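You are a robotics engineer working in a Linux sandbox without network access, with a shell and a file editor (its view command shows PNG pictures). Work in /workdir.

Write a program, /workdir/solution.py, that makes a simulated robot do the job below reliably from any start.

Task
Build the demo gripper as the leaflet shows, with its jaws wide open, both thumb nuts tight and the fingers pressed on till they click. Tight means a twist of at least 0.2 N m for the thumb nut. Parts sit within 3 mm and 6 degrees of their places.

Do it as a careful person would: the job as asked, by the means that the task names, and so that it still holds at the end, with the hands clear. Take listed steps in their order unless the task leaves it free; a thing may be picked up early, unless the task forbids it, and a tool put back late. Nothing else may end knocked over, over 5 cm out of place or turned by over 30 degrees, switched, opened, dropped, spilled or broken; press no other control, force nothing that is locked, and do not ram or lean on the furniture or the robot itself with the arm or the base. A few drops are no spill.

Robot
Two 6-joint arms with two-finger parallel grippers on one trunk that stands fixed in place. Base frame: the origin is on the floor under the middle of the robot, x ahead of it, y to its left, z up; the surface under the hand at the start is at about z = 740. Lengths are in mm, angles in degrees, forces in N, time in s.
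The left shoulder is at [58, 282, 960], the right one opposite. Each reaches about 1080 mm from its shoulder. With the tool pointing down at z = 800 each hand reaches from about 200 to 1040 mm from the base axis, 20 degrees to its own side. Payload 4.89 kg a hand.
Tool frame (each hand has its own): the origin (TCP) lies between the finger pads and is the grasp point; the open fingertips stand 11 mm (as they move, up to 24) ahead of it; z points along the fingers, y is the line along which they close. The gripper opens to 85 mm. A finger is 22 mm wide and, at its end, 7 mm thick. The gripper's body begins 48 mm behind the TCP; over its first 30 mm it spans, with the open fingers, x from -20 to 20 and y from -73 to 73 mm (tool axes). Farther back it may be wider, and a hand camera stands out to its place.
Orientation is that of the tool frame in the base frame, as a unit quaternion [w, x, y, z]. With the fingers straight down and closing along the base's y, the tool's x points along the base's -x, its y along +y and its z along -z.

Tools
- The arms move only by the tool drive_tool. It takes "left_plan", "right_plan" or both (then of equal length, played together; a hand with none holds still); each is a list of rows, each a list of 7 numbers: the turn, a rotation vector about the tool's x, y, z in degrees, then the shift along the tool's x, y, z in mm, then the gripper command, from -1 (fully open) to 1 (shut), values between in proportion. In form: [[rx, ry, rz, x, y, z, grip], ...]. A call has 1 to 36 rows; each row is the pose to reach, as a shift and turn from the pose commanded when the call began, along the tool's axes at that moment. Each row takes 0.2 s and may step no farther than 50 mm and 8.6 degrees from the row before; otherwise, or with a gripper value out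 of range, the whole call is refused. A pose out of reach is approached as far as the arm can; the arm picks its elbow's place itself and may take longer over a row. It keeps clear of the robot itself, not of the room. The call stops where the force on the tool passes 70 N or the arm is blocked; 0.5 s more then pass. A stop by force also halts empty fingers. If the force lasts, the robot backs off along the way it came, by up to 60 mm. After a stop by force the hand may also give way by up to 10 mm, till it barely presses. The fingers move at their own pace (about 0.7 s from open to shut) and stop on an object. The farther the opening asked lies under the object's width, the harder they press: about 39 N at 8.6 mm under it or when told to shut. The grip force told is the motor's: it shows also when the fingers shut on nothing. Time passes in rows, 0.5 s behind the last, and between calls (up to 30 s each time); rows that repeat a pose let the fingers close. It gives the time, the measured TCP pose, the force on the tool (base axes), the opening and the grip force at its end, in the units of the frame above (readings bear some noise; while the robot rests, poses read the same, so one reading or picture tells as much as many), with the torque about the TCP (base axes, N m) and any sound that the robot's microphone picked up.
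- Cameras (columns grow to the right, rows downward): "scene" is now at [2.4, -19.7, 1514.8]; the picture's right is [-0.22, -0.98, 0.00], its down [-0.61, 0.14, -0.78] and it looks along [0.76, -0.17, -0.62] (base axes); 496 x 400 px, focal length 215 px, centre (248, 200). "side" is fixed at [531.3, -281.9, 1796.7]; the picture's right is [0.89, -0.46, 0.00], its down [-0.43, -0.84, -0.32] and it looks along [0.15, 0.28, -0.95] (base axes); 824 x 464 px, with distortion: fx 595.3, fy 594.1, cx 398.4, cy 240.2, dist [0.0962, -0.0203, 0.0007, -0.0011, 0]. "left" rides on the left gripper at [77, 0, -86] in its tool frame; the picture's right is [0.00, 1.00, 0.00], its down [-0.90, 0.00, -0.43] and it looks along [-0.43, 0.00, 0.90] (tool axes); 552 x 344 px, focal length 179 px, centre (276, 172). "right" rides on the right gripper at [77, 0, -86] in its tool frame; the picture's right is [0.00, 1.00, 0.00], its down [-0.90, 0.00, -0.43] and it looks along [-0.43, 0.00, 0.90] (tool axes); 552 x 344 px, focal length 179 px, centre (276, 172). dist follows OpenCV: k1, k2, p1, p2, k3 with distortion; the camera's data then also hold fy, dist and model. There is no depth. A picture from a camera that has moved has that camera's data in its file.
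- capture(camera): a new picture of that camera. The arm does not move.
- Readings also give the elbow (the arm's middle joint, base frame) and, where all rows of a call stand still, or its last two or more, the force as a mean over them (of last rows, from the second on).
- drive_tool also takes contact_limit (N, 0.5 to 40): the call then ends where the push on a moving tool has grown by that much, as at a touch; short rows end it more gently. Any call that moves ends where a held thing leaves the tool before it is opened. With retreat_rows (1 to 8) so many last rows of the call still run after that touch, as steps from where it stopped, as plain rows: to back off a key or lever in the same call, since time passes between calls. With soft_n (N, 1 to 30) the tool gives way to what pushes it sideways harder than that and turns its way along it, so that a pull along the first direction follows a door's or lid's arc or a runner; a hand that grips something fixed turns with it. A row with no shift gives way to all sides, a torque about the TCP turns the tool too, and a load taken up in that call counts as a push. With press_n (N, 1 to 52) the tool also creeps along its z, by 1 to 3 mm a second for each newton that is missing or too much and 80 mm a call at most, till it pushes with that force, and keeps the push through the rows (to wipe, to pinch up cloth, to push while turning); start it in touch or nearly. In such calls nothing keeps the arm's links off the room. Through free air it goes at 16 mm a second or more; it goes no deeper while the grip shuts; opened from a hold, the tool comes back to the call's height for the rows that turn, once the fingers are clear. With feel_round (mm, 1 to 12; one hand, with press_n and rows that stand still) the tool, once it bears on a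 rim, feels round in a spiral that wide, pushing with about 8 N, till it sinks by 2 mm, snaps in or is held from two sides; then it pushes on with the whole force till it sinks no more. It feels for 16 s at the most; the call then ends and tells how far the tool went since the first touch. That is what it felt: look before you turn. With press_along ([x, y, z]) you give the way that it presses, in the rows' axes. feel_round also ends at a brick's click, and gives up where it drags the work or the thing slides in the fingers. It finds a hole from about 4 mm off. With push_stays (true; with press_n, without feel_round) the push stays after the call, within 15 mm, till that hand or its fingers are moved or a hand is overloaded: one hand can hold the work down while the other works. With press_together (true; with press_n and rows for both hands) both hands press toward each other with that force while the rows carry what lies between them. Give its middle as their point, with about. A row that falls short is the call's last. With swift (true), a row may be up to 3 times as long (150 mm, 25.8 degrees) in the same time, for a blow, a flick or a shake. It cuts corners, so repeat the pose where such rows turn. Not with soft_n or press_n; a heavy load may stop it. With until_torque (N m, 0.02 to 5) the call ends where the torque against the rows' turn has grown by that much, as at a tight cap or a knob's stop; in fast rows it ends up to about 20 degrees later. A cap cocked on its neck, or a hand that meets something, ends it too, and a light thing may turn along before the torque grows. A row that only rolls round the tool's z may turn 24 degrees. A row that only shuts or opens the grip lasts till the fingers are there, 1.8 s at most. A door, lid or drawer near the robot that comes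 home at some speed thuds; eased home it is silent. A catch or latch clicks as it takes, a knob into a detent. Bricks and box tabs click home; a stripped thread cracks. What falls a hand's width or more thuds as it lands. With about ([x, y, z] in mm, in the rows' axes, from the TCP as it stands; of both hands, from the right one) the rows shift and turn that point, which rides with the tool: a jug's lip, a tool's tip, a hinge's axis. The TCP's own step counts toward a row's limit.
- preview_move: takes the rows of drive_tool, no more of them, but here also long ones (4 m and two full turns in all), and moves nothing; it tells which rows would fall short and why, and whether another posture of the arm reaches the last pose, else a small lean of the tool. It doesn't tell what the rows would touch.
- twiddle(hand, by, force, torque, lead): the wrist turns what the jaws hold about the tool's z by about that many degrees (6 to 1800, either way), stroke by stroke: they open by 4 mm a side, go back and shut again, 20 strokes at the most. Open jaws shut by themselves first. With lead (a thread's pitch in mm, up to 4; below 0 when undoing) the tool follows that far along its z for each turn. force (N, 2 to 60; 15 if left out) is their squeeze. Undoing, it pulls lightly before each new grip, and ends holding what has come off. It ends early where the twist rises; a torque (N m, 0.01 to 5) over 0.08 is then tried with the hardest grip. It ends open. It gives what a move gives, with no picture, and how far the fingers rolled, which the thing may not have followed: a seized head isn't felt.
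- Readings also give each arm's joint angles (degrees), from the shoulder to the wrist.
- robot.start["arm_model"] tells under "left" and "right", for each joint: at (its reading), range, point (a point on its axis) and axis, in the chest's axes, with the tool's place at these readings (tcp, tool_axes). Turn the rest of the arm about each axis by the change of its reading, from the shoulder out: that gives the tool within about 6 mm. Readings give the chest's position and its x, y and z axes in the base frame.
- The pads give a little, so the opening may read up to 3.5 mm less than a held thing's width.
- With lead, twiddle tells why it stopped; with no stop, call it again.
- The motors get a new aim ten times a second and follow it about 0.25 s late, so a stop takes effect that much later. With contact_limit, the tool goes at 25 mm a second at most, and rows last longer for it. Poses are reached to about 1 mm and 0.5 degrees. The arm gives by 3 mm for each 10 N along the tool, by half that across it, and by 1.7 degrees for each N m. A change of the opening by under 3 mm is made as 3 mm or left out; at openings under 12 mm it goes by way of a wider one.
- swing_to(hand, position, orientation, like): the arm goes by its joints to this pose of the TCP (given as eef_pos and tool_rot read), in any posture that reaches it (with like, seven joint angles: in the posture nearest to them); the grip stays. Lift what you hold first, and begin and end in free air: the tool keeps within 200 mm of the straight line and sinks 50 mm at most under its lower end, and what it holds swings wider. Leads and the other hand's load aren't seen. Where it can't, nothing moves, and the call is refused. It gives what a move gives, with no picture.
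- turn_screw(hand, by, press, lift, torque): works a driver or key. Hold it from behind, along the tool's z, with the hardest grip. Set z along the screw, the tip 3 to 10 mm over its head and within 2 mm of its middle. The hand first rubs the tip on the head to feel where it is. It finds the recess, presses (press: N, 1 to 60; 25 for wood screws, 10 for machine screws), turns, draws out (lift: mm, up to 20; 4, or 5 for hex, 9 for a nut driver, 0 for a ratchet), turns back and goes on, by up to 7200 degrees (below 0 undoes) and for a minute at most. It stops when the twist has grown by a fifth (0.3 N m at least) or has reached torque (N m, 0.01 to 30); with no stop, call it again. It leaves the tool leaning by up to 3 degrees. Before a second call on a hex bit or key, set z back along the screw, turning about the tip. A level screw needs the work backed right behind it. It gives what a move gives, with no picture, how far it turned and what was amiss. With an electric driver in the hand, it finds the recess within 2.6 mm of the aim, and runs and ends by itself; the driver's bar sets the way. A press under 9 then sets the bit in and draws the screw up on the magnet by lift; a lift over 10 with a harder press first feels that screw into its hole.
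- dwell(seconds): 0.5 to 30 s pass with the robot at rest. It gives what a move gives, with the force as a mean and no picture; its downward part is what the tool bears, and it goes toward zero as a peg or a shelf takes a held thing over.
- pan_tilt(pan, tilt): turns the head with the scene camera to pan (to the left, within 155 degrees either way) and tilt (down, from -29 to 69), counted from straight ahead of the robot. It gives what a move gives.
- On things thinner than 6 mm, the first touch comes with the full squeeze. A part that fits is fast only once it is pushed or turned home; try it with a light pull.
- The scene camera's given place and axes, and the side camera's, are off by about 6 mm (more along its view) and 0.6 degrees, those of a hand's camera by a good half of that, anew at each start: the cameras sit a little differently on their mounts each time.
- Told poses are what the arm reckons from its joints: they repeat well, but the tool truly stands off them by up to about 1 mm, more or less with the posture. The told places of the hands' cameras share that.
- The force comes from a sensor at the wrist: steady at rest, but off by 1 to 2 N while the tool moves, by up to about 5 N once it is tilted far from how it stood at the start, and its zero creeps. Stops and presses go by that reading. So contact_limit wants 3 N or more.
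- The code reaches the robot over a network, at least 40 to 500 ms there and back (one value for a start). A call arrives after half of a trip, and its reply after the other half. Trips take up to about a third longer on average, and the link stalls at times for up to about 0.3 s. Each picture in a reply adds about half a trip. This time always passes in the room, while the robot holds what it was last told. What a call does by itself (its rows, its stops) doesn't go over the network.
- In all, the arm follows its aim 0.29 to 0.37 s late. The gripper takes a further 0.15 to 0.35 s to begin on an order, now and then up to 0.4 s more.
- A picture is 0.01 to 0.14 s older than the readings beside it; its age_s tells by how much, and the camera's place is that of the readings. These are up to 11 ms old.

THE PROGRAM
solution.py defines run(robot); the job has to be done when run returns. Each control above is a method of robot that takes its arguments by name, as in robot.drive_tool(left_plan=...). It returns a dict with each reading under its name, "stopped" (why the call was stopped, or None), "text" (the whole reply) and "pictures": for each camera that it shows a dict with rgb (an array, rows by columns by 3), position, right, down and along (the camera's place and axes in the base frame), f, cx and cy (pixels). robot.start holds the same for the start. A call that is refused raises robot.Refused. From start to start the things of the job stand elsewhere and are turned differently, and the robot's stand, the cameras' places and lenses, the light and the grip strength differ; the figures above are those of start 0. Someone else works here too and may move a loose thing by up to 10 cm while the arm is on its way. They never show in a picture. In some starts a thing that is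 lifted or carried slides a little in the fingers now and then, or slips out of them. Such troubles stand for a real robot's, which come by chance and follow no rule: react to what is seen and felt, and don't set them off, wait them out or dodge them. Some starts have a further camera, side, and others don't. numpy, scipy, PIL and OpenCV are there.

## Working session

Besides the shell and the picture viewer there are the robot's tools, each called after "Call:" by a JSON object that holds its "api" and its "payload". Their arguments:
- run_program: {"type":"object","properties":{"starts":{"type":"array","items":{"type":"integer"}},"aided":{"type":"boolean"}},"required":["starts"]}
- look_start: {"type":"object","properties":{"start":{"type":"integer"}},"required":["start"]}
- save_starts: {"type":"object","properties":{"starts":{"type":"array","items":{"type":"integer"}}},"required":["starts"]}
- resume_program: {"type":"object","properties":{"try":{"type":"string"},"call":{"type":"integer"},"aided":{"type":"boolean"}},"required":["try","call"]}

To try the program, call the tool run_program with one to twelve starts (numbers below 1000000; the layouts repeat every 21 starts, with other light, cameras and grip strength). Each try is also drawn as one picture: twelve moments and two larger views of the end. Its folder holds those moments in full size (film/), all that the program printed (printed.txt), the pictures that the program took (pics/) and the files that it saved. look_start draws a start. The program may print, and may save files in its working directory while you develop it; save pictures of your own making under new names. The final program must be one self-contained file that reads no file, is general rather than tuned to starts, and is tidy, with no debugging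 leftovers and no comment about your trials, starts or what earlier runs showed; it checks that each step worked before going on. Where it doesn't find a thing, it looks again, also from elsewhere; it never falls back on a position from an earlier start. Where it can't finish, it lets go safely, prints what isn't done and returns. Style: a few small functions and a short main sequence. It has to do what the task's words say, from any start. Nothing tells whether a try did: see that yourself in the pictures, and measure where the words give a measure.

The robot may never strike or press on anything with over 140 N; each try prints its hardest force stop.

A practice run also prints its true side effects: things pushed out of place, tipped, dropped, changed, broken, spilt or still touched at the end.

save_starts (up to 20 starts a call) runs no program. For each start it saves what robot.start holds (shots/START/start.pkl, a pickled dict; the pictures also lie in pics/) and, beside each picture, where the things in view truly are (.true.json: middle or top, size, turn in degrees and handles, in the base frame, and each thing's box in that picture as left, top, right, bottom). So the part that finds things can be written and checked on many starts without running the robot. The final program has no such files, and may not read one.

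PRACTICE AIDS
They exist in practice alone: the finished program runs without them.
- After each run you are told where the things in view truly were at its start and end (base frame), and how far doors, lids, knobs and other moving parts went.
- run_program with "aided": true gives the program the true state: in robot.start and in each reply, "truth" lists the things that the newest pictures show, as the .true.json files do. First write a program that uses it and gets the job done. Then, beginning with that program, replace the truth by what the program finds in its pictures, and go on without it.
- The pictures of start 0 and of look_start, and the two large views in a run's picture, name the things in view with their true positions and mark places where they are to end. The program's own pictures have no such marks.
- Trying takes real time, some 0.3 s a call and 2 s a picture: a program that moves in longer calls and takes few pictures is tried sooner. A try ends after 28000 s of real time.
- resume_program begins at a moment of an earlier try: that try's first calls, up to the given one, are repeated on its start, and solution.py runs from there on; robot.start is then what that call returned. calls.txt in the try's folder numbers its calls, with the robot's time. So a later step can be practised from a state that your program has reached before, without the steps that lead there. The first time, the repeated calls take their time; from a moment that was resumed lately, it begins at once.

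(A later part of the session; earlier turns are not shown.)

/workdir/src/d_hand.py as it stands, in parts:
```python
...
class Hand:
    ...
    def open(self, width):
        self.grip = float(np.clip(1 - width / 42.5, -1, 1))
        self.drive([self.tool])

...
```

Call:
{"api": "run_program", "payload": {"starts": [21,22,23,24,25,26,27,28,29,30,31,32], "aided": true}}

```text
start 21: the program ran to its end; ended at 212 s after 133 calls; force stops 0; side effects: none; picture: runs/010_start21/film.png
truly, at the start (base frame, mm): gripper body middle [687.0, -35.0, 779.0], turned -111.0 degrees; flanged bush middle [933.0, -61.0, 746.0], turned 104.0 degrees; pinion gear middle [656.0, 256.0, 745.0], turned 140.0 degrees; jaw rack middle [652.0, 122.0, 759.0], turned -132.0 degrees; jaw rack middle [829.0, -32.0, 759.0], turned -114.0 degrees; gripper cover middle [802.0, 221.0, 750.0], turned -169.0 degrees; thumb nut middle [880.0, -184.0, 747.0], turned 82.0 degrees; gripper finger middle [827.0, -120.0, 771.0], turned 160.0 degrees; thumb nut middle [756.0, -340.0, 747.0], turned 36.0 degrees; gripper finger middle [875.0, 50.0, 771.0], turned 141.0 degrees
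truly, at the end (base frame, mm): gripper body middle [687.0, -35.0, 779.0], turned -111.0 degrees; flanged bush middle [933.0, -61.0, 746.0], turned 104.0 degrees; pinion gear middle [656.0, 257.0, 745.0], turned 140.0 degrees; jaw rack middle [651.0, 121.0, 759.0], turned -132.0 degrees; jaw rack middle [830.0, -32.0, 759.0], turned -115.0 degrees; gripper cover middle [802.0, 222.0, 750.0], turned -169.0 degrees; thumb nut middle [825.0, -183.0, 747.0], turned 86.0 degrees; gripper finger middle [827.0, -120.0, 771.0], turned 161.0 degrees; thumb nut middle [756.0, -340.0, 748.0], turned 36.0 degrees; gripper finger middle [875.0, 50.0, 771.0], turned 141.0 degrees
mount [1.8 -1.2 -8.6] r[0.  0.  0.1] 0.7910601508311645
mount [0.0 1.3 4.9] r[0.  0.1 0.1] 0.8160156317931112
10 [('body', array([687., -35.])), ('bush', array([933., -61.])), ('pinion', array([656., 256.])), ('rack', array([673.93, 135.89])), ('rack', array([845.56, -12.01])), ('cover', array([802., 221.])), ('nut', array([ 880., -184.])), ('finger', array([ 828.41, -120.51])), ('nut', array([ 756., -340.])), ('finger', array([876.17,  49.06]))]
== pinion [656. 256.] 42.8
   widths 27.1 [27.1, 27.1, 27.1, 27.1] held [-0.2 -0.1 -1.1] r[-0.  -0.4  1.1] 0.51
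== rack [673.93 135.89] 66.8
   widths 12.0 [12.0, 12.0, 12.0, 12.0] held [1.1 0.0 0.8] r[-0.1 -0.4  0.1] 0.73
== cover [802. 221.] 90.9
   t=99.7 left stopped=stopped in row 1 (left hand): the held thing left the tool; the commanded pose is now the  F=[ 0.3  0.4 -0.3] w=0.0 :: 
   widths 22.1 [20.8, 0.0] held [-2.8 0.0 -2.5] r[-0.1  1.7 -1.6] 0.17
== finger [876.17  49.06] 106.7
== body [687. -35.] 115.0
== bush [933. -61.] 118.1
== rack [845.56 -12.01] 120.7
   widths 12.0 [12.0, 12.0, 12.0, 12.0] held [-0.4 0.1 -0.8] r[ 0.   0.  -0.7] 0.77
== nut [ 880. -184.] 145.5
   t=157.4 right stopped=stopped in row 6 (right hand): the held thing left the tool; the commanded pose is now the F=[1.3 0.3 0.7] w=0.0 :: heard: thud
   widths 25.2 [25.2, 25.2, 0.0] held [-0.0 0.9 -0.5] r[-1.1 -0.   0. ] 0.22
      changed: nut [825.0, -183.0, 747.0] 86.0 0
== finger [ 828.41 -120.51] 164.3
      changed: nut [825.0, -183.0, 747.0] 86.0 0
      changed: nut [825.0, -183.0, 747.0] 86.0 0
   widths 22.1 [22.1, 22.1, 22.1, 22.1] held [0.3 -0.0 -0.1] r[-0.   0.1 -0.2] 0.67
      changed: nut [825.0, -183.0, 747.0] 86.0 0
== nut [ 756. -340.] 187.9
      changed: nut [825.0, -183.0, 747.0] 86.0 0
      changed: nut [825.0, -183.0, 747.0] 86.0 0
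   widths 25.2 [25.2, 25.2, 25.2, 25.2] held [0.5 0.0 -1.2] r[-0.1  1.4 -0. ] 0.81
      changed: nut [825.0, -183.0, 747.0] 86.0 0

start 22: the program ran to its end; ended at 247 s after 150 calls; force stops 0; side effects: none; picture: runs/010_start22/film.png
truly, at the start (base frame, mm): gripper body middle [865.0, -63.0, 779.0], turned -11.0 degrees; flanged bush middle [725.0, -35.0, 746.0], turned -16.0 degrees; pinion gear middle [717.0, 184.0, 745.0], turned 124.0 degrees; jaw rack middle [702.0, -140.0, 759.0], turned 115.0 degrees; jaw rack middle [843.0, 76.0, 759.0], turned 28.0 degrees; gripper cover middle [984.0, 265.0, 750.0], turned -23.0 degrees; thumb nut middle [695.0, -258.0, 747.0], turned 94.0 degrees; gripper finger middle [640.0, 7.0, 771.0], turned 93.0 degrees; thumb nut middle [818.0, -200.0, 747.0], turned -13.0 degrees; gripper finger middle [893.0, -238.0, 771.0], turned 89.0 degrees
truly, at the end (base frame, mm): gripper body middle [865.0, -63.0, 779.0], turned -11.0 degrees; flanged bush middle [724.0, -34.0, 746.0], turned -15.0 degrees; pinion gear middle [717.0, 185.0, 745.0], turned 125.0 degrees; jaw rack middle [703.0, -140.0, 759.0], turned 115.0 degrees; jaw rack middle [829.0, 121.0, 748.0], turned -20.0 degrees; gripper cover middle [984.0, 265.0, 750.0], turned -23.0 degrees; thumb nut middle [696.0, -258.0, 748.0], turned 94.0 degrees; gripper finger middle [641.0, 7.0, 771.0], turned 92.0 degrees; thumb nut middle [817.0, -200.0, 748.0], turned -13.0 degrees; gripper finger middle [893.0, -238.0, 771.0], turned 90.0 degrees
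5525002
10 [('body', array([865., -63.])), ('bush', array([725., -35.])), ('pinion', array([717., 184.])), ('rack', array([ 706.22, -165.62])), ('rack', array([817.64,  70.44])), ('cover', array([984., 265.])), ('nut', array([ 695., -258.])), ('finger', array([640.08,   5.5 ])), ('nut', array([ 818., -200.])), ('finger', array([ 892.97, -239.5 ]))]
== pinion [717. 184.] 42.7
   widths 27.2 [27.2, 27.2, 27.2, 27.2] held [-0.3 0.1 0.3] r[-0.9  3.2  0.2] 0.57
== rack [817.64  70.44] 66.6
   t=77.2 left stopped=stopped in row 5 (left hand): the held thing left the tool; the commanded pose is now the  F=[-0.3 -0.3 -0.3] w=0.0 :: 
   widths 12.0 [12.0, 0.0] held [0.0 -1.6 0.8] r[ 0.7  0.  -0.1] 0.08
      changed: rack [829.0, 121.0, 748.0] -20.0 90
== cover [984. 265.] 84.8
      changed: rack [829.0, 121.0, 748.0] -20.0 90
== finger [640.08   5.5 ] 88.9
      changed: rack [829.0, 121.0, 748.0] -20.0 90
      changed: rack [829.0, 121.0, 748.0] -20.0 90
   widths 22.0 [22.0, 22.0, 22.0, 22.0] held [-0.4 0.0 2.0] r[ 0.2 -1.1 -0.3] 0.6
      changed: rack [829.0, 121.0, 748.0] -20.0 90
== body [865. -63.] 119.8
      changed: rack [829.0, 121.0, 748.0] -20.0 90
== bush [725. -35.] 122.4
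      changed: rack [829.0, 121.0, 748.0] -20.0 90
      changed: rack [829.0, 121.0, 748.0] -20.0 90
   widths 12.0 [12.0, 12.0, 12.0, 12.0] held [1.5 -0.0 -2.5] r[-0.  -1.2 -0. ] 0.46
      changed: rack [829.0, 121.0, 748.0] -20.0 90
== rack [ 706.22 -165.62] 145.9
      changed: rack [829.0, 121.0, 748.0] -20.0 90
      changed: rack [829.0, 121.0, 748.0] -20.0 90
   widths 12.0 [12.0, 12.0, 12.0, 12.0] held [0.0 -0.9 -0.5] r[ 0.4  0.2 -0.5] 0.7
      changed: rack [829.0, 121.0, 748.0] -20.0 90
== nut [ 695. -258.] 169.1
      changed: rack [829.0, 121.0, 748.0] -20.0 90
      changed: rack [829.0, 121.0, 748.0] -20.0 90
   widths 25.3 [25.3, 25.3, 25.3, 25.3] held [-1.4 -0.0 -1.3] r[ 0. -2. -0.] 0.63
      changed: rack [829.0, 121.0, 748.0] -20.0 90
== nut [ 818. -200.] 195.5
      changed: rack [829.0, 121.0, 748.0] -20.0 90
      changed: rack [829.0, 121.0, 748.0] -20.0 90
   widths 25.3 [25.3, 25.3, 25.3, 25.3] held [-0.0 1.1 -1.9] r[ 0.3 -0.  -0. ] 0.82
      changed: rack [829.0, 121.0, 748.0] -20.0 90
== finger [ 892.97 -239.5 ] 221.0
      changed: rack [829.0, 121.0, 748.0] -20.0 90
      changed: rack [829.0, 121.0, 748.0] -20.0 90
   widths 22.0 [22.0, 22.0, 22.0, 22.0] held [0.8 0.0 0.8] r[-0.2 -0.8  0. ] 0.54
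      changed: rack [829.0, 121.0, 748.0] -20.0 90

start 23: the program ran to its end; ended at 286 s after 140 calls; force stops 0; side effects: none; picture: runs/010_start23/film.png
truly, at the start (base frame, mm): gripper body middle [832.0, -114.0, 779.0], turned -109.0 degrees; flanged bush middle [715.0, -116.0, 746.0], turned -126.0 degrees; pinion gear middle [623.0, 71.0, 745.0], turned -122.0 degrees; jaw rack middle [672.0, 194.0, 759.0], turned -3.0 degrees; jaw rack middle [729.0, 61.0, 759.0], turned -84.0 degrees; gripper cover middle [951.0, 107.0, 750.0], turned 62.0 degrees; thumb nut middle [947.0, -283.0, 747.0], turned -163.0 degrees; gripper finger middle [771.0, -294.0, 771.0], turned -132.0 degrees; thumb nut middle [729.0, -224.0, 747.0], turned -93.0 degrees; gripper finger middle [773.0, -372.0, 771.0], turned 101.0 degrees
truly, at the end (base frame, mm): gripper body middle [832.0, -114.0, 779.0], turned -109.0 degrees; flanged bush middle [715.0, -116.0, 746.0], turned -126.0 degrees; pinion gear middle [623.0, 71.0, 745.0], turned -121.0 degrees; jaw rack middle [672.0, 194.0, 759.0], turned -3.0 degrees; jaw rack middle [729.0, 62.0, 759.0], turned -85.0 degrees; gripper cover middle [951.0, 107.0, 750.0], turned 62.0 degrees; thumb nut middle [947.0, -283.0, 747.0], turned -163.0 degrees; gripper finger middle [771.0, -295.0, 771.0], turned -132.0 degrees; thumb nut middle [729.0, -224.0, 748.0], turned -93.0 degrees; gripper finger middle [773.0, -371.0, 771.0], turned 100.0 degrees
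mount [3.9 0.4 8.0] r[0.1 0.1 0.2] 0.6952860113791971
mount [1.4 -2.2 1.0] r[0.  0.1 0.1] 0.7818726405126584
10 [('body', array([ 832., -114.])), ('bush', array([ 715., -116.])), ('pinion', array([623.,  71.])), ('rack', array([647.4, 202.3])), ('rack', array([733.35,  86.59])), ('cover', array([951., 107.])), ('nut', array([ 947., -283.])), ('finger', array([ 772.  , -292.89])), ('nut', array([ 729., -224.])), ('finger', array([ 773.29, -373.47]))]
== pinion [623.  71.] 52.1
   widths 27.1 [27.1, 27.1, 27.1, 27.1] held [0.7 -0.1 0.3] r[ 0.2  0.7 -0.2] 0.6
== rack [647.4 202.3] 82.8
   widths 12.0 [12.0, 12.0, 12.0, 12.0] held [0.1 -0.2 0.1] r[-0.6  0.2  0.2] 0.69
== rack [733.35  86.59] 114.3
   widths 12.0 [12.0, 12.0, 12.0, 12.0] held [0.0 -0.0 0.6] r[-0.1  0.  -0.1] 0.75
== cover [951. 107.] 143.3
== body [ 832. -114.] 152.8
== bush [ 715. -116.] 156.1
   widths 12.0 [12.0, 12.0, 12.0, 12.0] held [-0.1 3.2 -3.1] r[ 2.8 -0.  -0. ] 0.57
== nut [ 947. -283.] 187.1
== finger [ 772.   -292.89] 190.8
   widths 22.1 [22.1, 22.1, 22.1, 22.1] held [-0.8 0.0 0.2] r[ 0.  -0.1  0. ] 0.63
== nut [ 729. -224.] 220.8
   widths 25.3 [25.3, 25.3, 25.3, 25.3] held [-2.2 0.0 -2.7] r[-0.1  0.6 -0. ] 0.72
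== finger [ 773.29 -373.47] 253.2
   widths 22.3 [22.3, 22.3, 22.3, 22.3] held [1.3 0.0 0.1] r[ 0.1 -0.9 -0.7] 0.62

start 24: the program ran to its end; ended at 260 s after 164 calls; force stops 0; side effects: none; picture: runs/010_start24/film.png
truly, at the start (base frame, mm): gripper body middle [864.0, -106.0, 779.0], turned 0.0 degrees; flanged bush middle [808.0, 4.0, 746.0], turned 152.0 degrees; pinion gear middle [645.0, 76.0, 745.0], turned -22.0 degrees; jaw rack middle [677.0, 254.0, 759.0], turned -139.0 degrees; jaw rack middle [722.0, -52.0, 759.0], turned 110.0 degrees; gripper cover middle [785.0, 117.0, 750.0], turned 130.0 degrees; thumb nut middle [653.0, -73.0, 747.0], turned -151.0 degrees; gripper finger middle [725.0, -289.0, 771.0], turned -15.0 degrees; thumb nut middle [719.0, -138.0, 747.0], turned -109.0 degrees; gripper finger middle [873.0, -321.0, 771.0], turned -39.0 degrees
truly, at the end (base frame, mm): gripper body middle [864.0, -106.0, 779.0], turned 0.0 degrees; flanged bush middle [808.0, 4.0, 746.0], turned 152.0 degrees; pinion gear middle [636.0, 70.0, 745.0], turned -22.0 degrees; jaw rack middle [677.0, 254.0, 759.0], turned -139.0 degrees; jaw rack middle [720.0, -52.0, 759.0], turned 110.0 degrees; gripper cover middle [785.0, 117.0, 750.0], turned 130.0 degrees; thumb nut middle [653.0, -73.0, 748.0], turned -150.0 degrees; gripper finger middle [724.0, -289.0, 771.0], turned -16.0 degrees; thumb nut middle [718.0, -138.0, 748.0], turned -110.0 degrees; gripper finger middle [872.0, -320.0, 771.0], turned -39.0 degrees
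, 117.])), ('nut', array([653., -73.])), ('finger', array([ 723.55, -288.61])), ('nut', array([ 719., -138.])), ('finger', array([ 871.83, -320.06]))]
== bush [808.   4.] 45.0
   widths 11.8 [11.8, 11.8, 11.8, 11.8] held [-1.9 -0.1 -1.1] r[0.  1.7 0. ] 0.44
== pinion [645.  76.] 67.9
   t=79.3 left stopped=stopped in row 6 (left hand): the held thing left the tool; the commanded pose is now the  F=[ 0.  -0.2 -0.4] w=0.0 :: heard: thud
   widths 27.4 [27.4, 0.0] held [-0.1 -0.1 0.5] r[ 0.1 -0.  -0.5] 0.24
      changed: pinion [636.0, 70.0, 745.0] -22.0 0
== rack [700.46 265.12] 86.8
      changed: pinion [636.0, 70.0, 745.0] -22.0 0
      changed: pinion [636.0, 70.0, 745.0] -22.0 0
   widths 11.8 [11.8, 11.8, 11.8, 11.8] held [0.1 0.5 0.1] r[ 2.  -0.1 -0.4] 0.68
      changed: pinion [636.0, 70.0, 745.0] -22.0 0
== cover [785. 117.] 111.0
      changed: pinion [636.0, 70.0, 745.0] -22.0 0
      changed: pinion [636.0, 70.0, 745.0] -22.0 0
   widths 21.8 [21.8, 21.8, 21.8, 21.8] held [0.5 -0.1 0.3] r[-0.3  0.1 -0.2] 0.76
      changed: pinion [636.0, 70.0, 745.0] -22.0 0
== body [ 864. -106.] 140.1
      changed: pinion [636.0, 70.0, 745.0] -22.0 0
== rack [723.97 -77.89] 142.7
      changed: pinion [636.0, 70.0, 745.0] -22.0 0
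      changed: pinion [636.0, 70.0, 745.0] -22.0 0
   widths 11.8 [11.8, 11.8, 11.8, 11.8] held [0.0 0.2 -0.4] r[ 0.4  0.2 -0.3] 0.77
      changed: pinion [636.0, 70.0, 745.0] -22.0 0
== nut [653. -73.] 164.3
      changed: pinion [636.0, 70.0, 745.0] -22.0 0
      changed: pinion [636.0, 70.0, 745.0] -22.0 0
   widths 25.2 [25.2, 25.2, 25.2, 25.2] held [-0.6 -0.0 -1.5] r[ 0.  -2.5 -0. ] 0.85
      changed: pinion [636.0, 70.0, 745.0] -22.0 0
== finger [ 723.55 -288.61] 187.1
      changed: pinion [636.0, 70.0, 745.0] -22.0 0
      changed: pinion [636.0, 70.0, 745.0] -22.0 0
   widths 21.8 [21.8, 21.8, 21.8, 21.8] held [-0.6 0.0 0.1] r[-0.2 -0.4 -0.1] 0.58
      changed: pinion [636.0, 70.0, 745.0] -22.0 0
== nut [ 719. -138.] 210.1
      changed: pinion [636.0, 70.0, 745.0] -22.0 0
      changed: pinion [636.0, 70.0, 745.0] -22.0 0
   widths 25.2 [25.2, 25.2, 25.2, 25.2] held [-0.7 -0.1 -1.3] r[ 0.1  1.3 -0. ] 0.73
      changed: pinion [636.0, 70.0, 745.0] -22.0 0
== finger [ 871.83 -320.06] 235.6
      changed: pinion [636.0, 70.0, 745.0] -22.0 0
      changed: pinion [636.0, 70.0, 745.0] -22.0 0
   widths 21.8 [21.8, 21.8, 21.8, 21.8] held [-0.5 -0.0 -0.2] r[0.2 0.3 0.1] 0.57
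      changed: pinion [636.0, 70.0, 745.0] -22.0 0

start 25: the program ran to its end; ended at 297 s after 154 calls; force stops 0; side effects: none; picture: runs/010_start25/film.png
truly, at the start (base frame, mm): gripper body middle [799.0, -13.0, 779.0], turned -76.0 degrees; flanged bush middle [705.0, -76.0, 746.0], turned 64.0 degrees; pinion gear middle [746.0, 287.0, 745.0], turned 75.0 degrees; jaw rack middle [748.0, 121.0, 759.0], turned -35.0 degrees; jaw rack middle [635.0, -94.0, 759.0], turned 142.0 degrees; gripper cover middle [928.0, 231.0, 750.0], turned -24.0 degrees; thumb nut middle [802.0, -173.0, 747.0], turned 129.0 degrees; gripper finger middle [722.0, -267.0, 771.0], turned 27.0 degrees; thumb nut middle [837.0, -228.0, 747.0], turned 38.0 degrees; gripper finger middle [902.0, 5.0, 771.0], turned 55.0 degrees
truly, at the end (base frame, mm): gripper body middle [799.0, -13.0, 779.0], turned -76.0 degrees; flanged bush middle [705.0, -77.0, 746.0], turned 64.0 degrees; pinion gear middle [746.0, 288.0, 745.0], turned 75.0 degrees; jaw rack middle [748.0, 121.0, 759.0], turned -35.0 degrees; jaw rack middle [635.0, -94.0, 759.0], turned 142.0 degrees; gripper cover middle [929.0, 231.0, 750.0], turned -24.0 degrees; thumb nut middle [802.0, -172.0, 748.0], turned 130.0 degrees; gripper finger middle [723.0, -267.0, 771.0], turned 27.0 degrees; thumb nut middle [837.0, -227.0, 748.0], turned 38.0 degrees; gripper finger middle [902.0, 5.0, 771.0], turned 55.0 degrees
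mount [-2.9 -1.8 -6.1] r[0.  0.1 0.2] 0.6814237335458929
mount [-2.9 -0.4 -0.5] r[ 0. -0. -0.] 0.8247608797877629
10 [('body', array([799., -13.])), ('bush', array([705., -76.])), ('pinion', array([746., 287.])), ('rack', array([731.54, 141.07])), ('rack', array([ 650.39, -114.91])), ('cover', array([928., 231.])), ('nut', array([ 802., -173.])), ('finger', array([ 720.66, -267.68])), ('nut', array([ 837., -228.])), ('finger', array([901.14,   3.77]))]
== pinion [746. 287.] 49.3
   widths 27.2 [27.2, 27.2, 27.2, 27.2] held [1.2 1.1 0.5] r[ 1.4 -1.3 -0.8] 0.74
== rack [731.54 141.07] 82.3
   widths 12.0 [12.0, 12.0, 12.0, 12.0] held [0.6 -0.0 -0.7] r[-0.1  0.3  0.4] 0.69
== cover [928. 231.] 110.5
   widths 22.0 [22.0, 22.0, 22.0, 22.0] held [-0.0 0.3 -0.1] r[-0.5  0.1 -0.3] 0.85
== finger [901.14   3.77] 140.6
== body [799. -13.] 150.3
== bush [705. -76.] 153.3
   widths 12.0 [12.0, 12.0, 12.0, 12.0] held [1.3 0.2 -1.9] r[-0.1 -0.2  0. ] 0.65
== rack [ 650.39 -114.91] 181.8
   widths 12.0 [12.0, 12.0, 12.0, 12.0] held [-0.0 0.3 -0.1] r[-0.2  0.1 -0.5] 0.8
== nut [ 802. -173.] 210.3
   widths 25.2 [25.2, 25.2, 25.2, 25.2] held [0.6 0.0 -1.1] r[ 0.  -1.2 -0. ] 0.73
== finger [ 720.66 -267.68] 239.5
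   widths 22.0 [22.0, 22.0, 22.0, 22.0] held [0.1 -0.0 0.9] r[ 0.2 -0.7 -0.4] 0.74
== nut [ 837. -228.] 267.3
   widths 25.2 [25.2, 25.2, 25.2, 25.2] held [0.0 -0.1 -1.3] r[ 1.5  0.1 -0. ] 0.76

start 26: the program ran to its end; ended at 274 s after 142 calls; force stops 0; side effects: none; picture: runs/010_start26/film.png
truly, at the start (base frame, mm): gripper body middle [815.0, -53.0, 779.0], turned -140.0 degrees; flanged bush middle [730.0, 281.0, 746.0], turned 70.0 degrees; pinion gear middle [835.0, 159.0, 745.0], turned -89.0 degrees; jaw rack middle [983.0, 111.0, 759.0], turned -80.0 degrees; jaw rack middle [681.0, 241.0, 759.0], turned 79.0 degrees; gripper cover middle [878.0, 368.0, 750.0], turned -151.0 degrees; thumb nut middle [766.0, 223.0, 747.0], turned 171.0 degrees; gripper finger middle [696.0, -253.0, 771.0], turned -161.0 degrees; thumb nut middle [660.0, 145.0, 747.0], turned 94.0 degrees; gripper finger middle [627.0, -76.0, 771.0], turned 7.0 degrees
truly, at the end (base frame, mm): gripper body middle [815.0, -53.0, 779.0], turned -140.0 degrees; flanged bush middle [730.0, 281.0, 746.0], turned 69.0 degrees; pinion gear middle [835.0, 159.0, 745.0], turned -89.0 degrees; jaw rack middle [983.0, 111.0, 759.0], turned -80.0 degrees; jaw rack middle [681.0, 240.0, 759.0], turned 79.0 degrees; gripper cover middle [878.0, 368.0, 750.0], turned -151.0 degrees; thumb nut middle [732.0, 153.0, 748.0], turned -171.0 degrees; gripper finger middle [697.0, -253.0, 771.0], turned -161.0 degrees; thumb nut middle [660.0, 145.0, 748.0], turned 94.0 degrees; gripper finger middle [627.0, -76.0, 771.0], turned 7.0 degrees
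mount [0.6 -1.0 -0.2] r[-0.1  0.  -0. ] 0.7932149677595252
mount [0.3 -1.1 -1.6] r[-0.   0.   0.1] 0.7914468732417572
10 [('body', array([815., -53.])), ('bush', array([730., 281.])), ('pinion', array([835., 159.])), ('rack', array([985.55, 136.84])), ('rack', array([669.36, 217.79])), ('cover', array([878., 368.])), ('nut', array([766., 223.])), ('finger', array([ 697.42, -252.51])), ('nut', array([660., 145.])), ('finger', array([625.51, -76.18]))]
== bush [730. 281.] 49.7
   widths 12.0 [12.0, 12.0, 12.0, 12.0] held [-0.1 0.0 1.1] r[-0.  -0.6  0. ] 0.76
== pinion [835. 159.] 79.6
   widths 27.3 [27.3, 27.3, 27.3, 27.3] held [0.7 0.7 0.2] r[-0.3  0.3 -0.3] 0.56
== rack [985.55 136.84] 108.1
== rack [669.36 217.79] 112.1
   widths 12.0 [12.0, 12.0, 12.0, 12.0] held [-0.8 -0.1 1.3] r[-0.1  0.7 -0.7] 0.7
== cover [878. 368.] 142.5
   widths 22.1 [22.1, 22.1, 22.1, 22.1] held [-0.1 0.0 1.5] r[-0.1 -0.5 -0.3] 0.8
== nut [766. 223.] 170.4
      changed: nut [732.0, 153.0, 748.0] -171.0 0
== nut [660. 145.] 177.7
      changed: nut [732.0, 153.0, 748.0] -171.0 0
      changed: nut [732.0, 153.0, 748.0] -171.0 0
   widths 25.2 [25.2, 25.2, 25.2, 25.2] held [-1.0 -0.0 2.5] r[-0.   2.3 -0. ] 0.82
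      changed: nut [732.0, 153.0, 748.0] -171.0 0
== body [815. -53.] 213.2
      changed: nut [732.0, 153.0, 748.0] -171.0 0
== finger [ 697.42 -252.51] 216.8
      changed: nut [732.0, 153.0, 748.0] -171.0 0
      changed: nut [732.0, 153.0, 748.0] -171.0 0
   widths 22.1 [22.1, 22.1, 22.1, 22.1] held [0.8 0.0 0.2] r[0.1 1.1 0.2] 0.72
      changed: nut [732.0, 153.0, 748.0] -171.0 0
== finger [625.51 -76.18] 245.3
      changed: nut [732.0, 153.0, 748.0] -171.0 0
      changed: nut [732.0, 153.0, 748.0] -171.0 0
   widths 22.1 [22.1, 22.1, 22.1, 22.1] held [-1.3 -0.1 -0.6] r[-0.2 -0.3 -0.1] 0.7
   t=266.1 right stopped=stopped in row 5 (right hand): the force on the tool changed by as much as was asked; the  F=[0.8 0.7 1.9] w=22.1 :: 
      changed: nut [732.0, 153.0, 748.0] -171.0 0

start 27: the program ran to its end; ended at 204 s after 126 calls; force stops 0; side effects: none; picture: runs/010_start27/film.png
truly, at the start (base frame, mm): gripper body middle [719.0, -350.0, 779.0], turned -140.0 degrees; flanged bush middle [849.0, -182.0, 746.0], turned 4.0 degrees; pinion gear middle [780.0, 167.0, 745.0], turned -80.0 degrees; jaw rack middle [774.0, 314.0, 759.0], turned 123.0 degrees; jaw rack middle [962.0, -35.0, 759.0], turned 105.0 degrees; gripper cover middle [922.0, 159.0, 750.0], turned -139.0 degrees; thumb nut middle [760.0, 30.0, 747.0], turned -144.0 degrees; gripper finger middle [901.0, 51.0, 771.0], turned 103.0 degrees; thumb nut middle [832.0, -10.0, 747.0], turned -145.0 degrees; gripper finger middle [792.0, -163.0, 771.0], turned 96.0 degrees
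truly, at the end (base frame, mm): gripper body middle [719.0, -350.0, 779.0], turned -140.0 degrees; flanged bush middle [849.0, -182.0, 746.0], turned 5.0 degrees; pinion gear middle [781.0, 168.0, 745.0], turned -80.0 degrees; jaw rack middle [774.0, 314.0, 759.0], turned 123.0 degrees; jaw rack middle [962.0, -35.0, 759.0], turned 105.0 degrees; gripper cover middle [922.0, 159.0, 750.0], turned -139.0 degrees; thumb nut middle [760.0, 30.0, 748.0], turned -143.0 degrees; gripper finger middle [901.0, 51.0, 771.0], turned 103.0 degrees; thumb nut middle [832.0, -10.0, 748.0], turned -145.0 degrees; gripper finger middle [793.0, -164.0, 771.0], turned 96.0 degrees
mount [-1.0 -1.4 -0.7] r[ 0.  0. -0.] 0.7820244938645275
mount [2.5 -0.2 3.6] r[0.  0.1 0.3] 0.8347480232645562
10 [('body', array([ 719., -350.])), ('bush', array([ 849., -182.])), ('pinion', array([780., 167.])), ('rack', array([781.75, 289.22])), ('rack', array([961.71, -60.96])), ('cover', array([922., 159.])), ('nut', array([760.,  30.])), ('finger', array([901.34,  49.54])), ('nut', array([832., -10.])), ('finger', array([ 792.16, -164.49]))]
== pinion [780. 167.] 43.6
   widths 27.2 [27.2, 27.2, 27.2, 27.2] held [0.1 0.3 1.0] r[ 0.8 -0.9  0. ] 0.61
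== rack [781.75 289.22] 67.1
   widths 12.0 [12.0, 12.0, 12.0, 12.0] held [0.6 0.1 1.2] r[ 0.1 -0.3  0.3] 0.7
== cover [922. 159.] 91.3
== nut [760.  30.] 94.3
   widths 25.2 [25.2, 25.2, 25.2, 25.2] held [0.0 -0.8 1.0] r[-1.8 -0.   0. ] 0.76
== finger [901.34  49.54] 119.0
== body [ 719. -350.] 126.4
== bush [ 849. -182.] 129.4
   widths 12.0 [12.0, 12.0, 12.0, 12.0] held [0.8 -0.0 -1.2] r[ 0.  -0.7 -0. ] 0.7
== rack [961.71 -60.96] 151.7
== nut [832. -10.] 154.3
   widths 25.2 [25.2, 25.2, 25.2, 25.2] held [0.6 -0.0 0.2] r[ 0.  -1.9  0. ] 0.87
== finger [ 792.16 -164.49] 177.6
   widths 22.0 [22.0, 22.0, 22.0, 22.0] held [-0.2 -0.0 0.5] r[ 0.1 -0.2  0.2] 0.66

start 28: the program ran to its end; ended at 264 s after 154 calls; force stops 0; side effects: none; picture: runs/010_start28/film.png
truly, at the start (base frame, mm): gripper body middle [779.0, -72.0, 779.0], turned 153.0 degrees; flanged bush middle [771.0, -236.0, 746.0], turned -40.0 degrees; pinion gear middle [691.0, 297.0, 745.0], turned -142.0 degrees; jaw rack middle [824.0, 63.0, 759.0], turned -84.0 degrees; jaw rack middle [664.0, 220.0, 759.0], turned 136.0 degrees; gripper cover middle [909.0, 200.0, 750.0], turned -178.0 degrees; thumb nut middle [775.0, 138.0, 747.0], turned 142.0 degrees; gripper finger middle [902.0, -56.0, 771.0], turned 125.0 degrees; thumb nut middle [618.0, -135.0, 747.0], turned 48.0 degrees; gripper finger middle [821.0, -229.0, 771.0], turned -19.0 degrees
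truly, at the end (base frame, mm): gripper body middle [779.0, -72.0, 779.0], turned 153.0 degrees; flanged bush middle [771.0, -237.0, 746.0], turned -41.0 degrees; pinion gear middle [691.0, 297.0, 745.0], turned -142.0 degrees; jaw rack middle [824.0, 62.0, 759.0], turned -84.0 degrees; jaw rack middle [664.0, 220.0, 759.0], turned 136.0 degrees; gripper cover middle [908.0, 202.0, 750.0], turned -178.0 degrees; thumb nut middle [775.0, 138.0, 748.0], turned 142.0 degrees; gripper finger middle [902.0, -56.0, 771.0], turned 125.0 degrees; thumb nut middle [619.0, -136.0, 748.0], turned 37.0 degrees; gripper finger middle [821.0, -229.0, 771.0], turned -19.0 degrees
mount [0.9 -0.7 -0.8] r[0.  0.1 0.1] 0.7744767790299237
mount [1.1 -2.7 -3.5] r[ 0.  0. -0.] 0.7076941721882927
10 [('body', array([779., -72.])), ('bush', array([ 771., -236.])), ('pinion', array([691., 297.])), ('rack', array([828.35,  88.59])), ('rack', array([677.12, 197.6 ])), ('cover', array([909., 200.])), ('nut', array([775., 138.])), ('finger', array([902.86, -57.23])), ('nut', array([ 618., -135.])), ('finger', array([ 819.58, -228.51]))]
== pinion [691. 297.] 44.9
   widths 27.2 [27.2, 27.2, 27.2, 27.2] held [-0.9 -0.7 -0.2] r[-1.3  1.2 -0. ] 0.69
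== rack [828.35  88.59] 72.8
   widths 12.0 [12.0, 12.0, 12.0, 12.0] held [1.1 -0.1 0.4] r[-0.   0.1 -0.3] 0.77
== rack [677.12 197.6 ] 99.4
   widths 12.0 [12.0, 12.0, 12.0, 12.0] held [0.8 0.1 1.5] r[0.  0.4 0.4] 0.76
== cover [909. 200.] 124.3
   widths 22.0 [22.0, 22.0, 22.0, 22.0] held [0.1 -0.9 0.8] r[-0.5 -0.2  0.1] 0.85
== nut [775. 138.] 151.6
   widths 25.2 [25.2, 25.2, 25.2, 25.2] held [0.8 0.0 0.7] r[ 0.  -2.1  0. ] 0.7
== body [779. -72.] 181.3
== bush [ 771. -236.] 184.3
   widths 12.0 [12.0, 12.0, 12.0, 12.0] held [-0.1 0.5 -1.7] r[-4.8 -0.   0. ] 0.53
== finger [902.86 -57.23] 209.7
== nut [ 618. -135.] 213.1
   widths 25.2 [25.2, 25.2, 25.2, 24.8] held [1.8 0.0 -2.7] r[-0.   1.5  0. ] 0.72
== finger [ 819.58 -228.51] 238.1
   widths 22.0 [22.0, 22.0, 22.0, 22.0] held [-3.2 0.0 0.2] r[-0.3  2.3 -0.1] 0.37
   t=257.2 right stopped=stopped in row 5 (right hand): the force on the tool changed by as much as was asked; the  F=[ 0.1 -0.3  1.3] w=22.0 ::

start 29: the program ran to its end; ended at 292 s after 140 calls; force stops 0; side effects: none; picture: runs/010_start29/film.png
truly, at the start (base frame, mm): gripper body middle [839.0, 90.0, 779.0], turned -84.0 degrees; flanged bush middle [934.0, 185.0, 746.0], turned 171.0 degrees; pinion gear middle [747.0, 331.0, 745.0], turned -144.0 degrees; jaw rack middle [690.0, 290.0, 759.0], turned -84.0 degrees; jaw rack middle [712.0, 185.0, 759.0], turned 11.0 degrees; gripper cover middle [902.0, 338.0, 750.0], turned -3.0 degrees; thumb nut middle [905.0, -153.0, 747.0], turned 91.0 degrees; gripper finger middle [841.0, -59.0, 771.0], turned -95.0 degrees; thumb nut middle [949.0, 53.0, 747.0], turned -4.0 degrees; gripper finger middle [884.0, -227.0, 771.0], turned -66.0 degrees
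truly, at the end (base frame, mm): gripper body middle [839.0, 90.0, 779.0], turned -84.0 degrees; flanged bush middle [934.0, 185.0, 746.0], turned 171.0 degrees; pinion gear middle [747.0, 332.0, 745.0], turned -145.0 degrees; jaw rack middle [689.0, 290.0, 759.0], turned -84.0 degrees; jaw rack middle [713.0, 186.0, 759.0], turned 10.0 degrees; gripper cover middle [902.0, 338.0, 750.0], turned -3.0 degrees; thumb nut middle [905.0, -152.0, 748.0], turned 92.0 degrees; gripper finger middle [842.0, -58.0, 771.0], turned -95.0 degrees; thumb nut middle [949.0, 53.0, 747.0], turned -4.0 degrees; gripper finger middle [884.0, -228.0, 771.0], turned -67.0 degrees
mount [-2.9 0.8 1.0] r[-0.   0.1  0.2] 0.7146264582932067
mount [2.0 -2.9 -0.7] r[ 0.1 -0.2 -0.2] 0.7883378483599265
10 [('body', array([839.,  90.])), ('bush', array([934., 185.])), ('pinion', array([747., 331.])), ('rack', array([694.35, 315.59])), ('rack', array([686.12, 187.1 ])), ('cover', array([902., 338.])), ('nut', array([ 905., -153.])), ('finger', array([841.13, -57.51])), ('nut', array([949.,  53.])), ('finger', array([ 883.39, -225.63]))]
== body [839.  90.] 52.2
== bush [934. 185.] 55.6
== pinion [747. 331.] 59.4
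   widths 27.2 [27.2, 27.2, 27.2, 27.2] held [0.1 -0.1 0.8] r[ 0.2  0.5 -0.1] 0.66
== rack [694.35 315.59] 88.6
   widths 12.0 [12.0, 12.0, 12.0, 12.0] held [0.0 -1.3 0.5] r[-0.7 -0.  -0.1] 0.71
== rack [686.12 187.1 ] 117.0
   widths 12.0 [12.0, 12.0, 12.0, 12.0] held [0.0 0.2 -0.1] r[-1.  -0.1 -0.2] 0.75
== cover [902. 338.] 150.2
   widths 22.0 [22.0, 22.0, 22.0, 22.0] held [-0.1 0.3 -0.3] r[0.1 0.1 0.3] 0.83
== nut [949.  53.] 182.9
== nut [ 905. -153.] 192.8
   widths 25.2 [25.2, 25.2, 25.2, 25.2] held [0.3 0.1 -0.9] r[0.  1.3 0. ] 0.82
== finger [841.13 -57.51] 224.7
   widths 22.0 [22.0, 22.0, 22.0, 22.0] held [-0.3 -0.0 1.1] r[ 0.4 -0.8 -0.1] 0.61
== finger [ 883.39 -225.63] 258.2
   widths 22.0 [22.0, 22.0, 22.0, 22.0] held [0.3 -0.1 1.0] r[-0.   0.8 -0.2] 0.64

start 30: the program ran to its end; ended at 298 s after 154 calls; force stops 0; side effects: none; picture: runs/010_start30/film.png
truly, at the start (base frame, mm): gripper body middle [683.0, -253.0, 779.0], turned -59.0 degrees; flanged bush middle [654.0, -108.0, 746.0], turned 81.0 degrees; pinion gear middle [697.0, 168.0, 745.0], turned 28.0 degrees; jaw rack middle [800.0, 149.0, 759.0], turned -157.0 degrees; jaw rack middle [877.0, 1.0, 759.0], turned -126.0 degrees; gripper cover middle [804.0, 317.0, 750.0], turned -47.0 degrees; thumb nut middle [801.0, -161.0, 747.0], turned 172.0 degrees; gripper finger middle [862.0, -67.0, 771.0], turned -177.0 degrees; thumb nut middle [838.0, -266.0, 747.0], turned -11.0 degrees; gripper finger middle [895.0, -340.0, 771.0], turned -155.0 degrees
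truly, at the end (base frame, mm): gripper body middle [683.0, -253.0, 779.0], turned -59.0 degrees; flanged bush middle [655.0, -108.0, 746.0], turned 82.0 degrees; pinion gear middle [697.0, 168.0, 745.0], turned 27.0 degrees; jaw rack middle [800.0, 148.0, 759.0], turned -157.0 degrees; jaw rack middle [877.0, 1.0, 759.0], turned -126.0 degrees; gripper cover middle [804.0, 317.0, 750.0], turned -47.0 degrees; thumb nut middle [801.0, -162.0, 748.0], turned 172.0 degrees; gripper finger middle [861.0, -67.0, 771.0], turned -176.0 degrees; thumb nut middle [839.0, -266.0, 748.0], turned -12.0 degrees; gripper finger middle [895.0, -341.0, 771.0], turned -156.0 degrees
mount [-3.1 3.4 0.2] r[-0.   0.  -0.1] 0.6621881282635748
mount [1.9 0.1 -6.9] r[ 0.1  0.  -0.1] 0.563327089313301
10 [('body', array([ 683., -253.])), ('bush', array([ 654., -108.])), ('pinion', array([697., 168.])), ('rack', array([825.75, 152.32])), ('rack', array([897.36,  17.11])), ('cover', array([804., 317.])), ('nut', array([ 801., -161.])), ('finger', array([863.5 , -66.92])), ('nut', array([ 838., -266.])), ('finger', array([ 896.36, -339.37]))]
== pinion [697. 168.] 50.5
   widths 27.2 [27.2, 27.2, 27.2, 27.2] held [-0.0 0.0 0.2] r[ 0.2  0.8 -1.1] 0.56
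== rack [825.75 152.32] 79.0
   widths 12.0 [12.0, 12.0, 12.0, 12.0] held [0.0 -0.2 2.3] r[2.5 0.1 0.1] 0.67
== rack [897.36  17.11] 109.3
== cover [804. 317.] 113.4
   widths 22.1 [22.1, 22.1, 22.1, 22.1] held [0.1 -0.1 0.4] r[-0.3 -0.   0.1] 0.76
== body [ 683. -253.] 146.2
== bush [ 654. -108.] 149.6
   widths 12.0 [12.0, 12.0, 12.0, 12.0] held [-0.4 0.2 0.8] r[-0.1  1.3  0. ] 0.43
== nut [ 801. -161.] 180.6
   widths 25.2 [25.2, 25.2, 25.2, 25.2] held [-0.5 -0.9 -2.2] r[-0.3 -0.3 -0. ] 0.77
== finger [863.5  -66.92] 211.5
   widths 22.1 [22.1, 22.1, 22.1, 22.1] held [-1.3 0.2 -1.0] r[-0.3  1.4  1.2] 0.67
== nut [ 838. -266.] 240.2
   widths 25.2 [25.2, 25.2, 25.2, 25.2] held [0.5 -0.4 -2.1] r[ 0.2  2.7 -0. ] 0.74
== finger [ 896.36 -339.37] 268.1
   widths 22.1 [22.1, 22.1, 22.1, 22.1] held [-1.6 0.3 -1.6] r[-0.2  1.3  0.8] 0.64

start 31: the program ran to its end; ended at 273 s after 168 calls; force stops 0; side effects: none; picture: runs/010_start31/film.png
truly, at the start (base frame, mm): gripper body middle [861.0, -19.0, 779.0], turned -105.0 degrees; flanged bush middle [687.0, -192.0, 746.0], turned -39.0 degrees; pinion gear middle [664.0, 77.0, 745.0], turned 108.0 degrees; jaw rack middle [714.0, 151.0, 759.0], turned -103.0 degrees; jaw rack middle [737.0, 45.0, 759.0], turned 78.0 degrees; gripper cover middle [852.0, 237.0, 750.0], turned -104.0 degrees; thumb nut middle [820.0, -177.0, 747.0], turned -112.0 degrees; gripper finger middle [795.0, -416.0, 771.0], turned -29.0 degrees; thumb nut middle [791.0, -341.0, 747.0], turned -132.0 degrees; gripper finger middle [698.0, -280.0, 771.0], turned 144.0 degrees
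truly, at the end (base frame, mm): gripper body middle [861.0, -19.0, 779.0], turned -105.0 degrees; flanged bush middle [687.0, -192.0, 746.0], turned -39.0 degrees; pinion gear middle [664.0, 78.0, 745.0], turned 108.0 degrees; jaw rack middle [715.0, 152.0, 759.0], turned -103.0 degrees; jaw rack middle [736.0, 46.0, 759.0], turned 78.0 degrees; gripper cover middle [852.0, 237.0, 750.0], turned -104.0 degrees; thumb nut middle [820.0, -176.0, 748.0], turned -112.0 degrees; gripper finger middle [796.0, -417.0, 771.0], turned -30.0 degrees; thumb nut middle [792.0, -341.0, 748.0], turned -131.0 degrees; gripper finger middle [697.0, -280.0, 771.0], turned 144.0 degrees
mount [-1.9 0.1 1.3] r[-0.  -0.1 -0.1] 0.7493875203694585
mount [-3.0 1.4 -5.2] r[-0. -0.  0.] 0.7549538617395131
10 [('body', array([861., -19.])), ('bush', array([ 687., -192.])), ('pinion', array([664.,  77.])), ('rack', array([726.44, 173.78])), ('rack', array([724.96,  22.  ])), ('cover', array([852., 237.])), ('nut', array([ 820., -177.])), ('finger', array([ 793.69, -415.27])), ('nut', array([ 791., -341.])), ('finger', array([ 699.21, -280.88]))]
== pinion [664.  77.] 44.4
   widths 27.3 [27.3, 27.3, 27.3, 27.3] held [-0.8 -0.2 0.1] r[-0.8  2.9 -0.4] 0.62
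== rack [726.44 173.78] 68.3
   widths 12.0 [12.0, 12.0, 12.0, 12.0] held [-0.6 -0.0 1.1] r[ 0.1  0.8 -0.1] 0.8
== rack [724.96  22.  ] 94.9
   widths 12.0 [12.0, 12.0, 12.0, 12.0] held [0.1 1.3 2.6] r[-0.2 -0.  -0.5] 0.76
== cover [852. 237.] 117.2
   widths 21.9 [21.9, 21.9, 21.9, 21.9] held [0.3 0.0 1.3] r[-0.4  0.  -0.3] 0.77
== body [861. -19.] 147.4
== bush [ 687. -192.] 150.6
   widths 12.0 [12.0, 12.0, 12.0, 12.0] held [-0.2 0.5 -1.0] r[-2.  -0.1  0. ] 0.54
== nut [ 820. -177.] 176.6
   widths 25.2 [25.2, 25.2, 25.2, 25.2] held [-1.6 -0.2 -2.0] r[0.1 1.1 0. ] 0.75
== finger [ 793.69 -415.27] 202.3
   widths 21.9 [21.9, 21.9, 21.9, 21.9] held [0.1 -0.0 1.3] r[-0.1 -0.1 -0.2] 0.51
== nut [ 791. -341.] 225.3
   widths 25.2 [25.2, 25.2, 25.2, 25.2] held [-0.2 0.3 -1.8] r[-2.2 -0.2 -0. ] 0.78
== finger [ 699.21 -280.88] 249.2
   widths 21.9 [21.9, 21.9, 21.9, 21.9] held [1.1 -0.1 0.4] r[-0.2 -0.8  0.2] 0.59

start 32: the program ran to its end; ended at 297 s after 154 calls; force stops 0; side effects: none; picture: runs/010_start32/film.png
truly, at the start (base frame, mm): gripper body middle [725.0, 32.0, 779.0], turned 151.0 degrees; flanged bush middle [732.0, 351.0, 746.0], turned 49.0 degrees; pinion gear middle [801.0, 221.0, 745.0], turned -41.0 degrees; jaw rack middle [649.0, 278.0, 759.0], turned -79.0 degrees; jaw rack middle [650.0, 162.0, 759.0], turned -13.0 degrees; gripper cover middle [843.0, 363.0, 750.0], turned -60.0 degrees; thumb nut middle [782.0, 160.0, 747.0], turned 150.0 degrees; gripper finger middle [597.0, 97.0, 771.0], turned 137.0 degrees; thumb nut middle [691.0, -197.0, 747.0], turned 99.0 degrees; gripper finger middle [911.0, 108.0, 771.0], turned -98.0 degrees
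truly, at the end (base frame, mm): gripper body middle [725.0, 32.0, 779.0], turned 151.0 degrees; flanged bush middle [732.0, 350.0, 746.0], turned 48.0 degrees; pinion gear middle [801.0, 221.0, 745.0], turned -41.0 degrees; jaw rack middle [649.0, 277.0, 759.0], turned -78.0 degrees; jaw rack middle [651.0, 162.0, 759.0], turned -14.0 degrees; gripper cover middle [843.0, 362.0, 750.0], turned -60.0 degrees; thumb nut middle [783.0, 159.0, 748.0], turned 151.0 degrees; gripper finger middle [596.0, 97.0, 771.0], turned 137.0 degrees; thumb nut middle [692.0, -197.0, 748.0], turned 99.0 degrees; gripper finger middle [911.0, 108.0, 771.0], turned -98.0 degrees
mount [1.2 -2.9 -4.3] r[ 0.1  0.  -0.1] 0.7541256020969822
mount [2.4 2.9 -2.5] r[0.1 0.  0.1] 0.7812869411585275
10 [('body', array([725.,  32.])), ('bush', array([732., 351.])), ('pinion', array([801., 221.])), ('rack', array([651.1 , 303.88])), ('rack', array([627.22, 174.44])), ('cover', array([843., 363.])), ('nut', array([782., 160.])), ('finger', array([598.1 ,  95.98])), ('nut', array([ 691., -197.])), ('finger', array([911.21, 109.49]))]
== body [725.  32.] 49.1
== bush [732. 351.] 53.1
   widths 12.1 [12.1, 12.1, 12.1, 12.1] held [-0.0 0.0 0.2] r[-0.  -0.7  0. ] 0.66
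== pinion [801. 221.] 81.8
   widths 27.3 [27.3, 27.3, 27.3, 27.3] held [0.5 -0.6 0.1] r[-0.2 -0.3 -0.7] 0.62
== rack [651.1  303.88] 112.1
   widths 12.1 [12.1, 12.1, 12.1, 12.1] held [1.0 0.1 1.1] r[-0.1 -3.7 -0.3] 0.7
== rack [627.22 174.44] 141.8
   widths 12.1 [12.1, 12.1, 12.1, 12.1] held [0.0 -0.4 1.5] r[-0.4 -0.  -0.4] 0.74
   t=164.0 left stopped=stopped in row 5 (left hand): the force on the tool changed by as much as was asked; the c F=[ 0.4  0.4 -0.1] w=12.1 :: 
== cover [843. 363.] 171.9
   widths 22.0 [22.0, 22.0, 22.0, 22.0] held [0.0 -1.1 0.2] r[ 0.2 -0.2  0.2] 0.82
== nut [782. 160.] 199.4
   widths 25.3 [25.3, 25.3, 25.3, 25.3] held [0.1 1.4 0.9] r[-1.1  0.1  0. ] 0.74
== finger [598.1   95.98] 229.6
   widths 22.0 [22.0, 22.0, 22.0, 22.0] held [0.8 -0.1 0.7] r[ 0.   1.  -0.3] 0.76
   t=250.3 left stopped=stopped in row 5 (left hand): the force on the tool changed by as much as was asked; the c F=[0.4 0.4 1.1] w=22.0 :: 
== finger [911.21 109.49] 258.0
== nut [ 691. -197.] 266.3
   widths 25.3 [25.3, 25.3, 25.3, 25.3] held [0.7 -0.0 -1.5] r[ 0.   1.4 -0. ] 0.82
```

```bash
cd /workdir && cat > ld.py <<'EOF'
import pickle,glob,cv2,numpy as np
def views(run): return pickle.load(open(f'runs/{run}/views.pkl','rb'))
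def bgr(v): return np.ascontiguousarray(v['pic']['rgb'][...,::-1])
def sheet(ims,out,cols,sc=1,names=None):
    ims=[cv2.resize(i,None,fx=sc,fy=sc,interpolation=cv2.INTER_CUBIC) if sc!=1 else i.copy() for i in ims]
    if names:
        for i,n in zip(ims,names): cv2.putText(i,str(n),(3,14),0,0.5,(0,255,255),1)
    h=max(i.shape[0] for i in ims); w=max(i.shape[1] for i in ims)
    ims=[cv2.copyMakeBorder(i,0,h-i.shape[0],0,w-i.shape[1],0) for i in ims]
    while len(ims)%cols: ims.append(np.zeros_like(ims[0]))
    cv2.imwrite(out,np.vstack([np.hstack(ims[i:i+cols]) for i in range(0,len(ims),cols)]))
EOF
python -c "
from ld import *
V=views('010_start22')
sheet([bgr(v) for v in V[:8]]+[bgr(v) for v in V if v['tag']=='rack after'][:1],'v/a.png',3)
for v in V:
    if v['tag']=='rack after': print([t for t in v['truth']]); break
"
```

```text
[{'name': 'gripper body', 'centre': [865.0, -63.0, 779.0], 'size': [150.0, 100.0, 79.0], 'yaw': -11.0, 'tilt': 0, 'foot_top_z': [740.0, 819.0]}, {'name': 'flanged bush', 'centre': [725.0, -35.0, 746.0], 'size': [18.0, 18.0, 12.0], 'yaw': -16.0, 'tilt': 0, 'foot_top_z': [740.0, 752.0]}, {'name': 'pinion gear', 'centre': [717.0, 185.0, 745.0], 'size': [28.0, 28.0, 10.0], 'yaw': 125.0, 'tilt': 0, 'foot_top_z': [740.0, 750.0]}, {'name': 'jaw rack', 'centre': [702.0, -140.0, 759.0], 'size': [68.0, 32.0, 37.0], 'yaw': 115.0, 'tilt': 0, 'foot_top_z': [740.0, 777.0]}, {'name': 'jaw rack', 'centre': [829.0, 121.0, 748.0], 'size': [68.0, 32.0, 37.0], 'yaw': -20.0, 'tilt': 90, 'foot_top_z': [720.0, 777.0]}, {'name': 'gripper cover', 'centre': [984.0, 265.0, 750.0], 'size': [128.0, 90.0, 20.0], 'yaw': -23.0, 'tilt': 0, 'foot_top_z': [740.0, 760.0]}, {'name': 'thumb nut', 'centre': [695.0, -258.0, 747.0], 'size': [25.0, 25.0, 15.0], 'yaw': 94.0, 'tilt':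 0, 'foot_top_z': [740.0, 755.0]}, {'name': 'gripper finger', 'centre': [640.0, 7.0, 771.0], 'size': [25.0, 22.0, 62.0], 'yaw': 93.0, 'tilt': 0, 'foot_top_z': [740.0, 802.0]}, {'name': 'thumb nut', 'centre': [818.0, -200.0, 747.0], 'size': [25.0, 25.0, 15.0], 'yaw': -13.0, 'tilt': 0, 'foot_top_z': [740.0, 755.0]}, {'name': 'gripper finger', 'centre': [893.0, -238.0, 771.0], 'size': [25.0, 22.0, 62.0], 'yaw': 89.0, 'tilt': 0, 'foot_top_z': [740.0, 802.0]}, {'name': 'leaflet', 'centre': [1131.0, -59.0, 873.0], 'size': [420.0, 193.0, 265.0], 'yaw': -83.0, 'tilt': 0, 'foot_top_z': [740.0, 1005.0]}]
```

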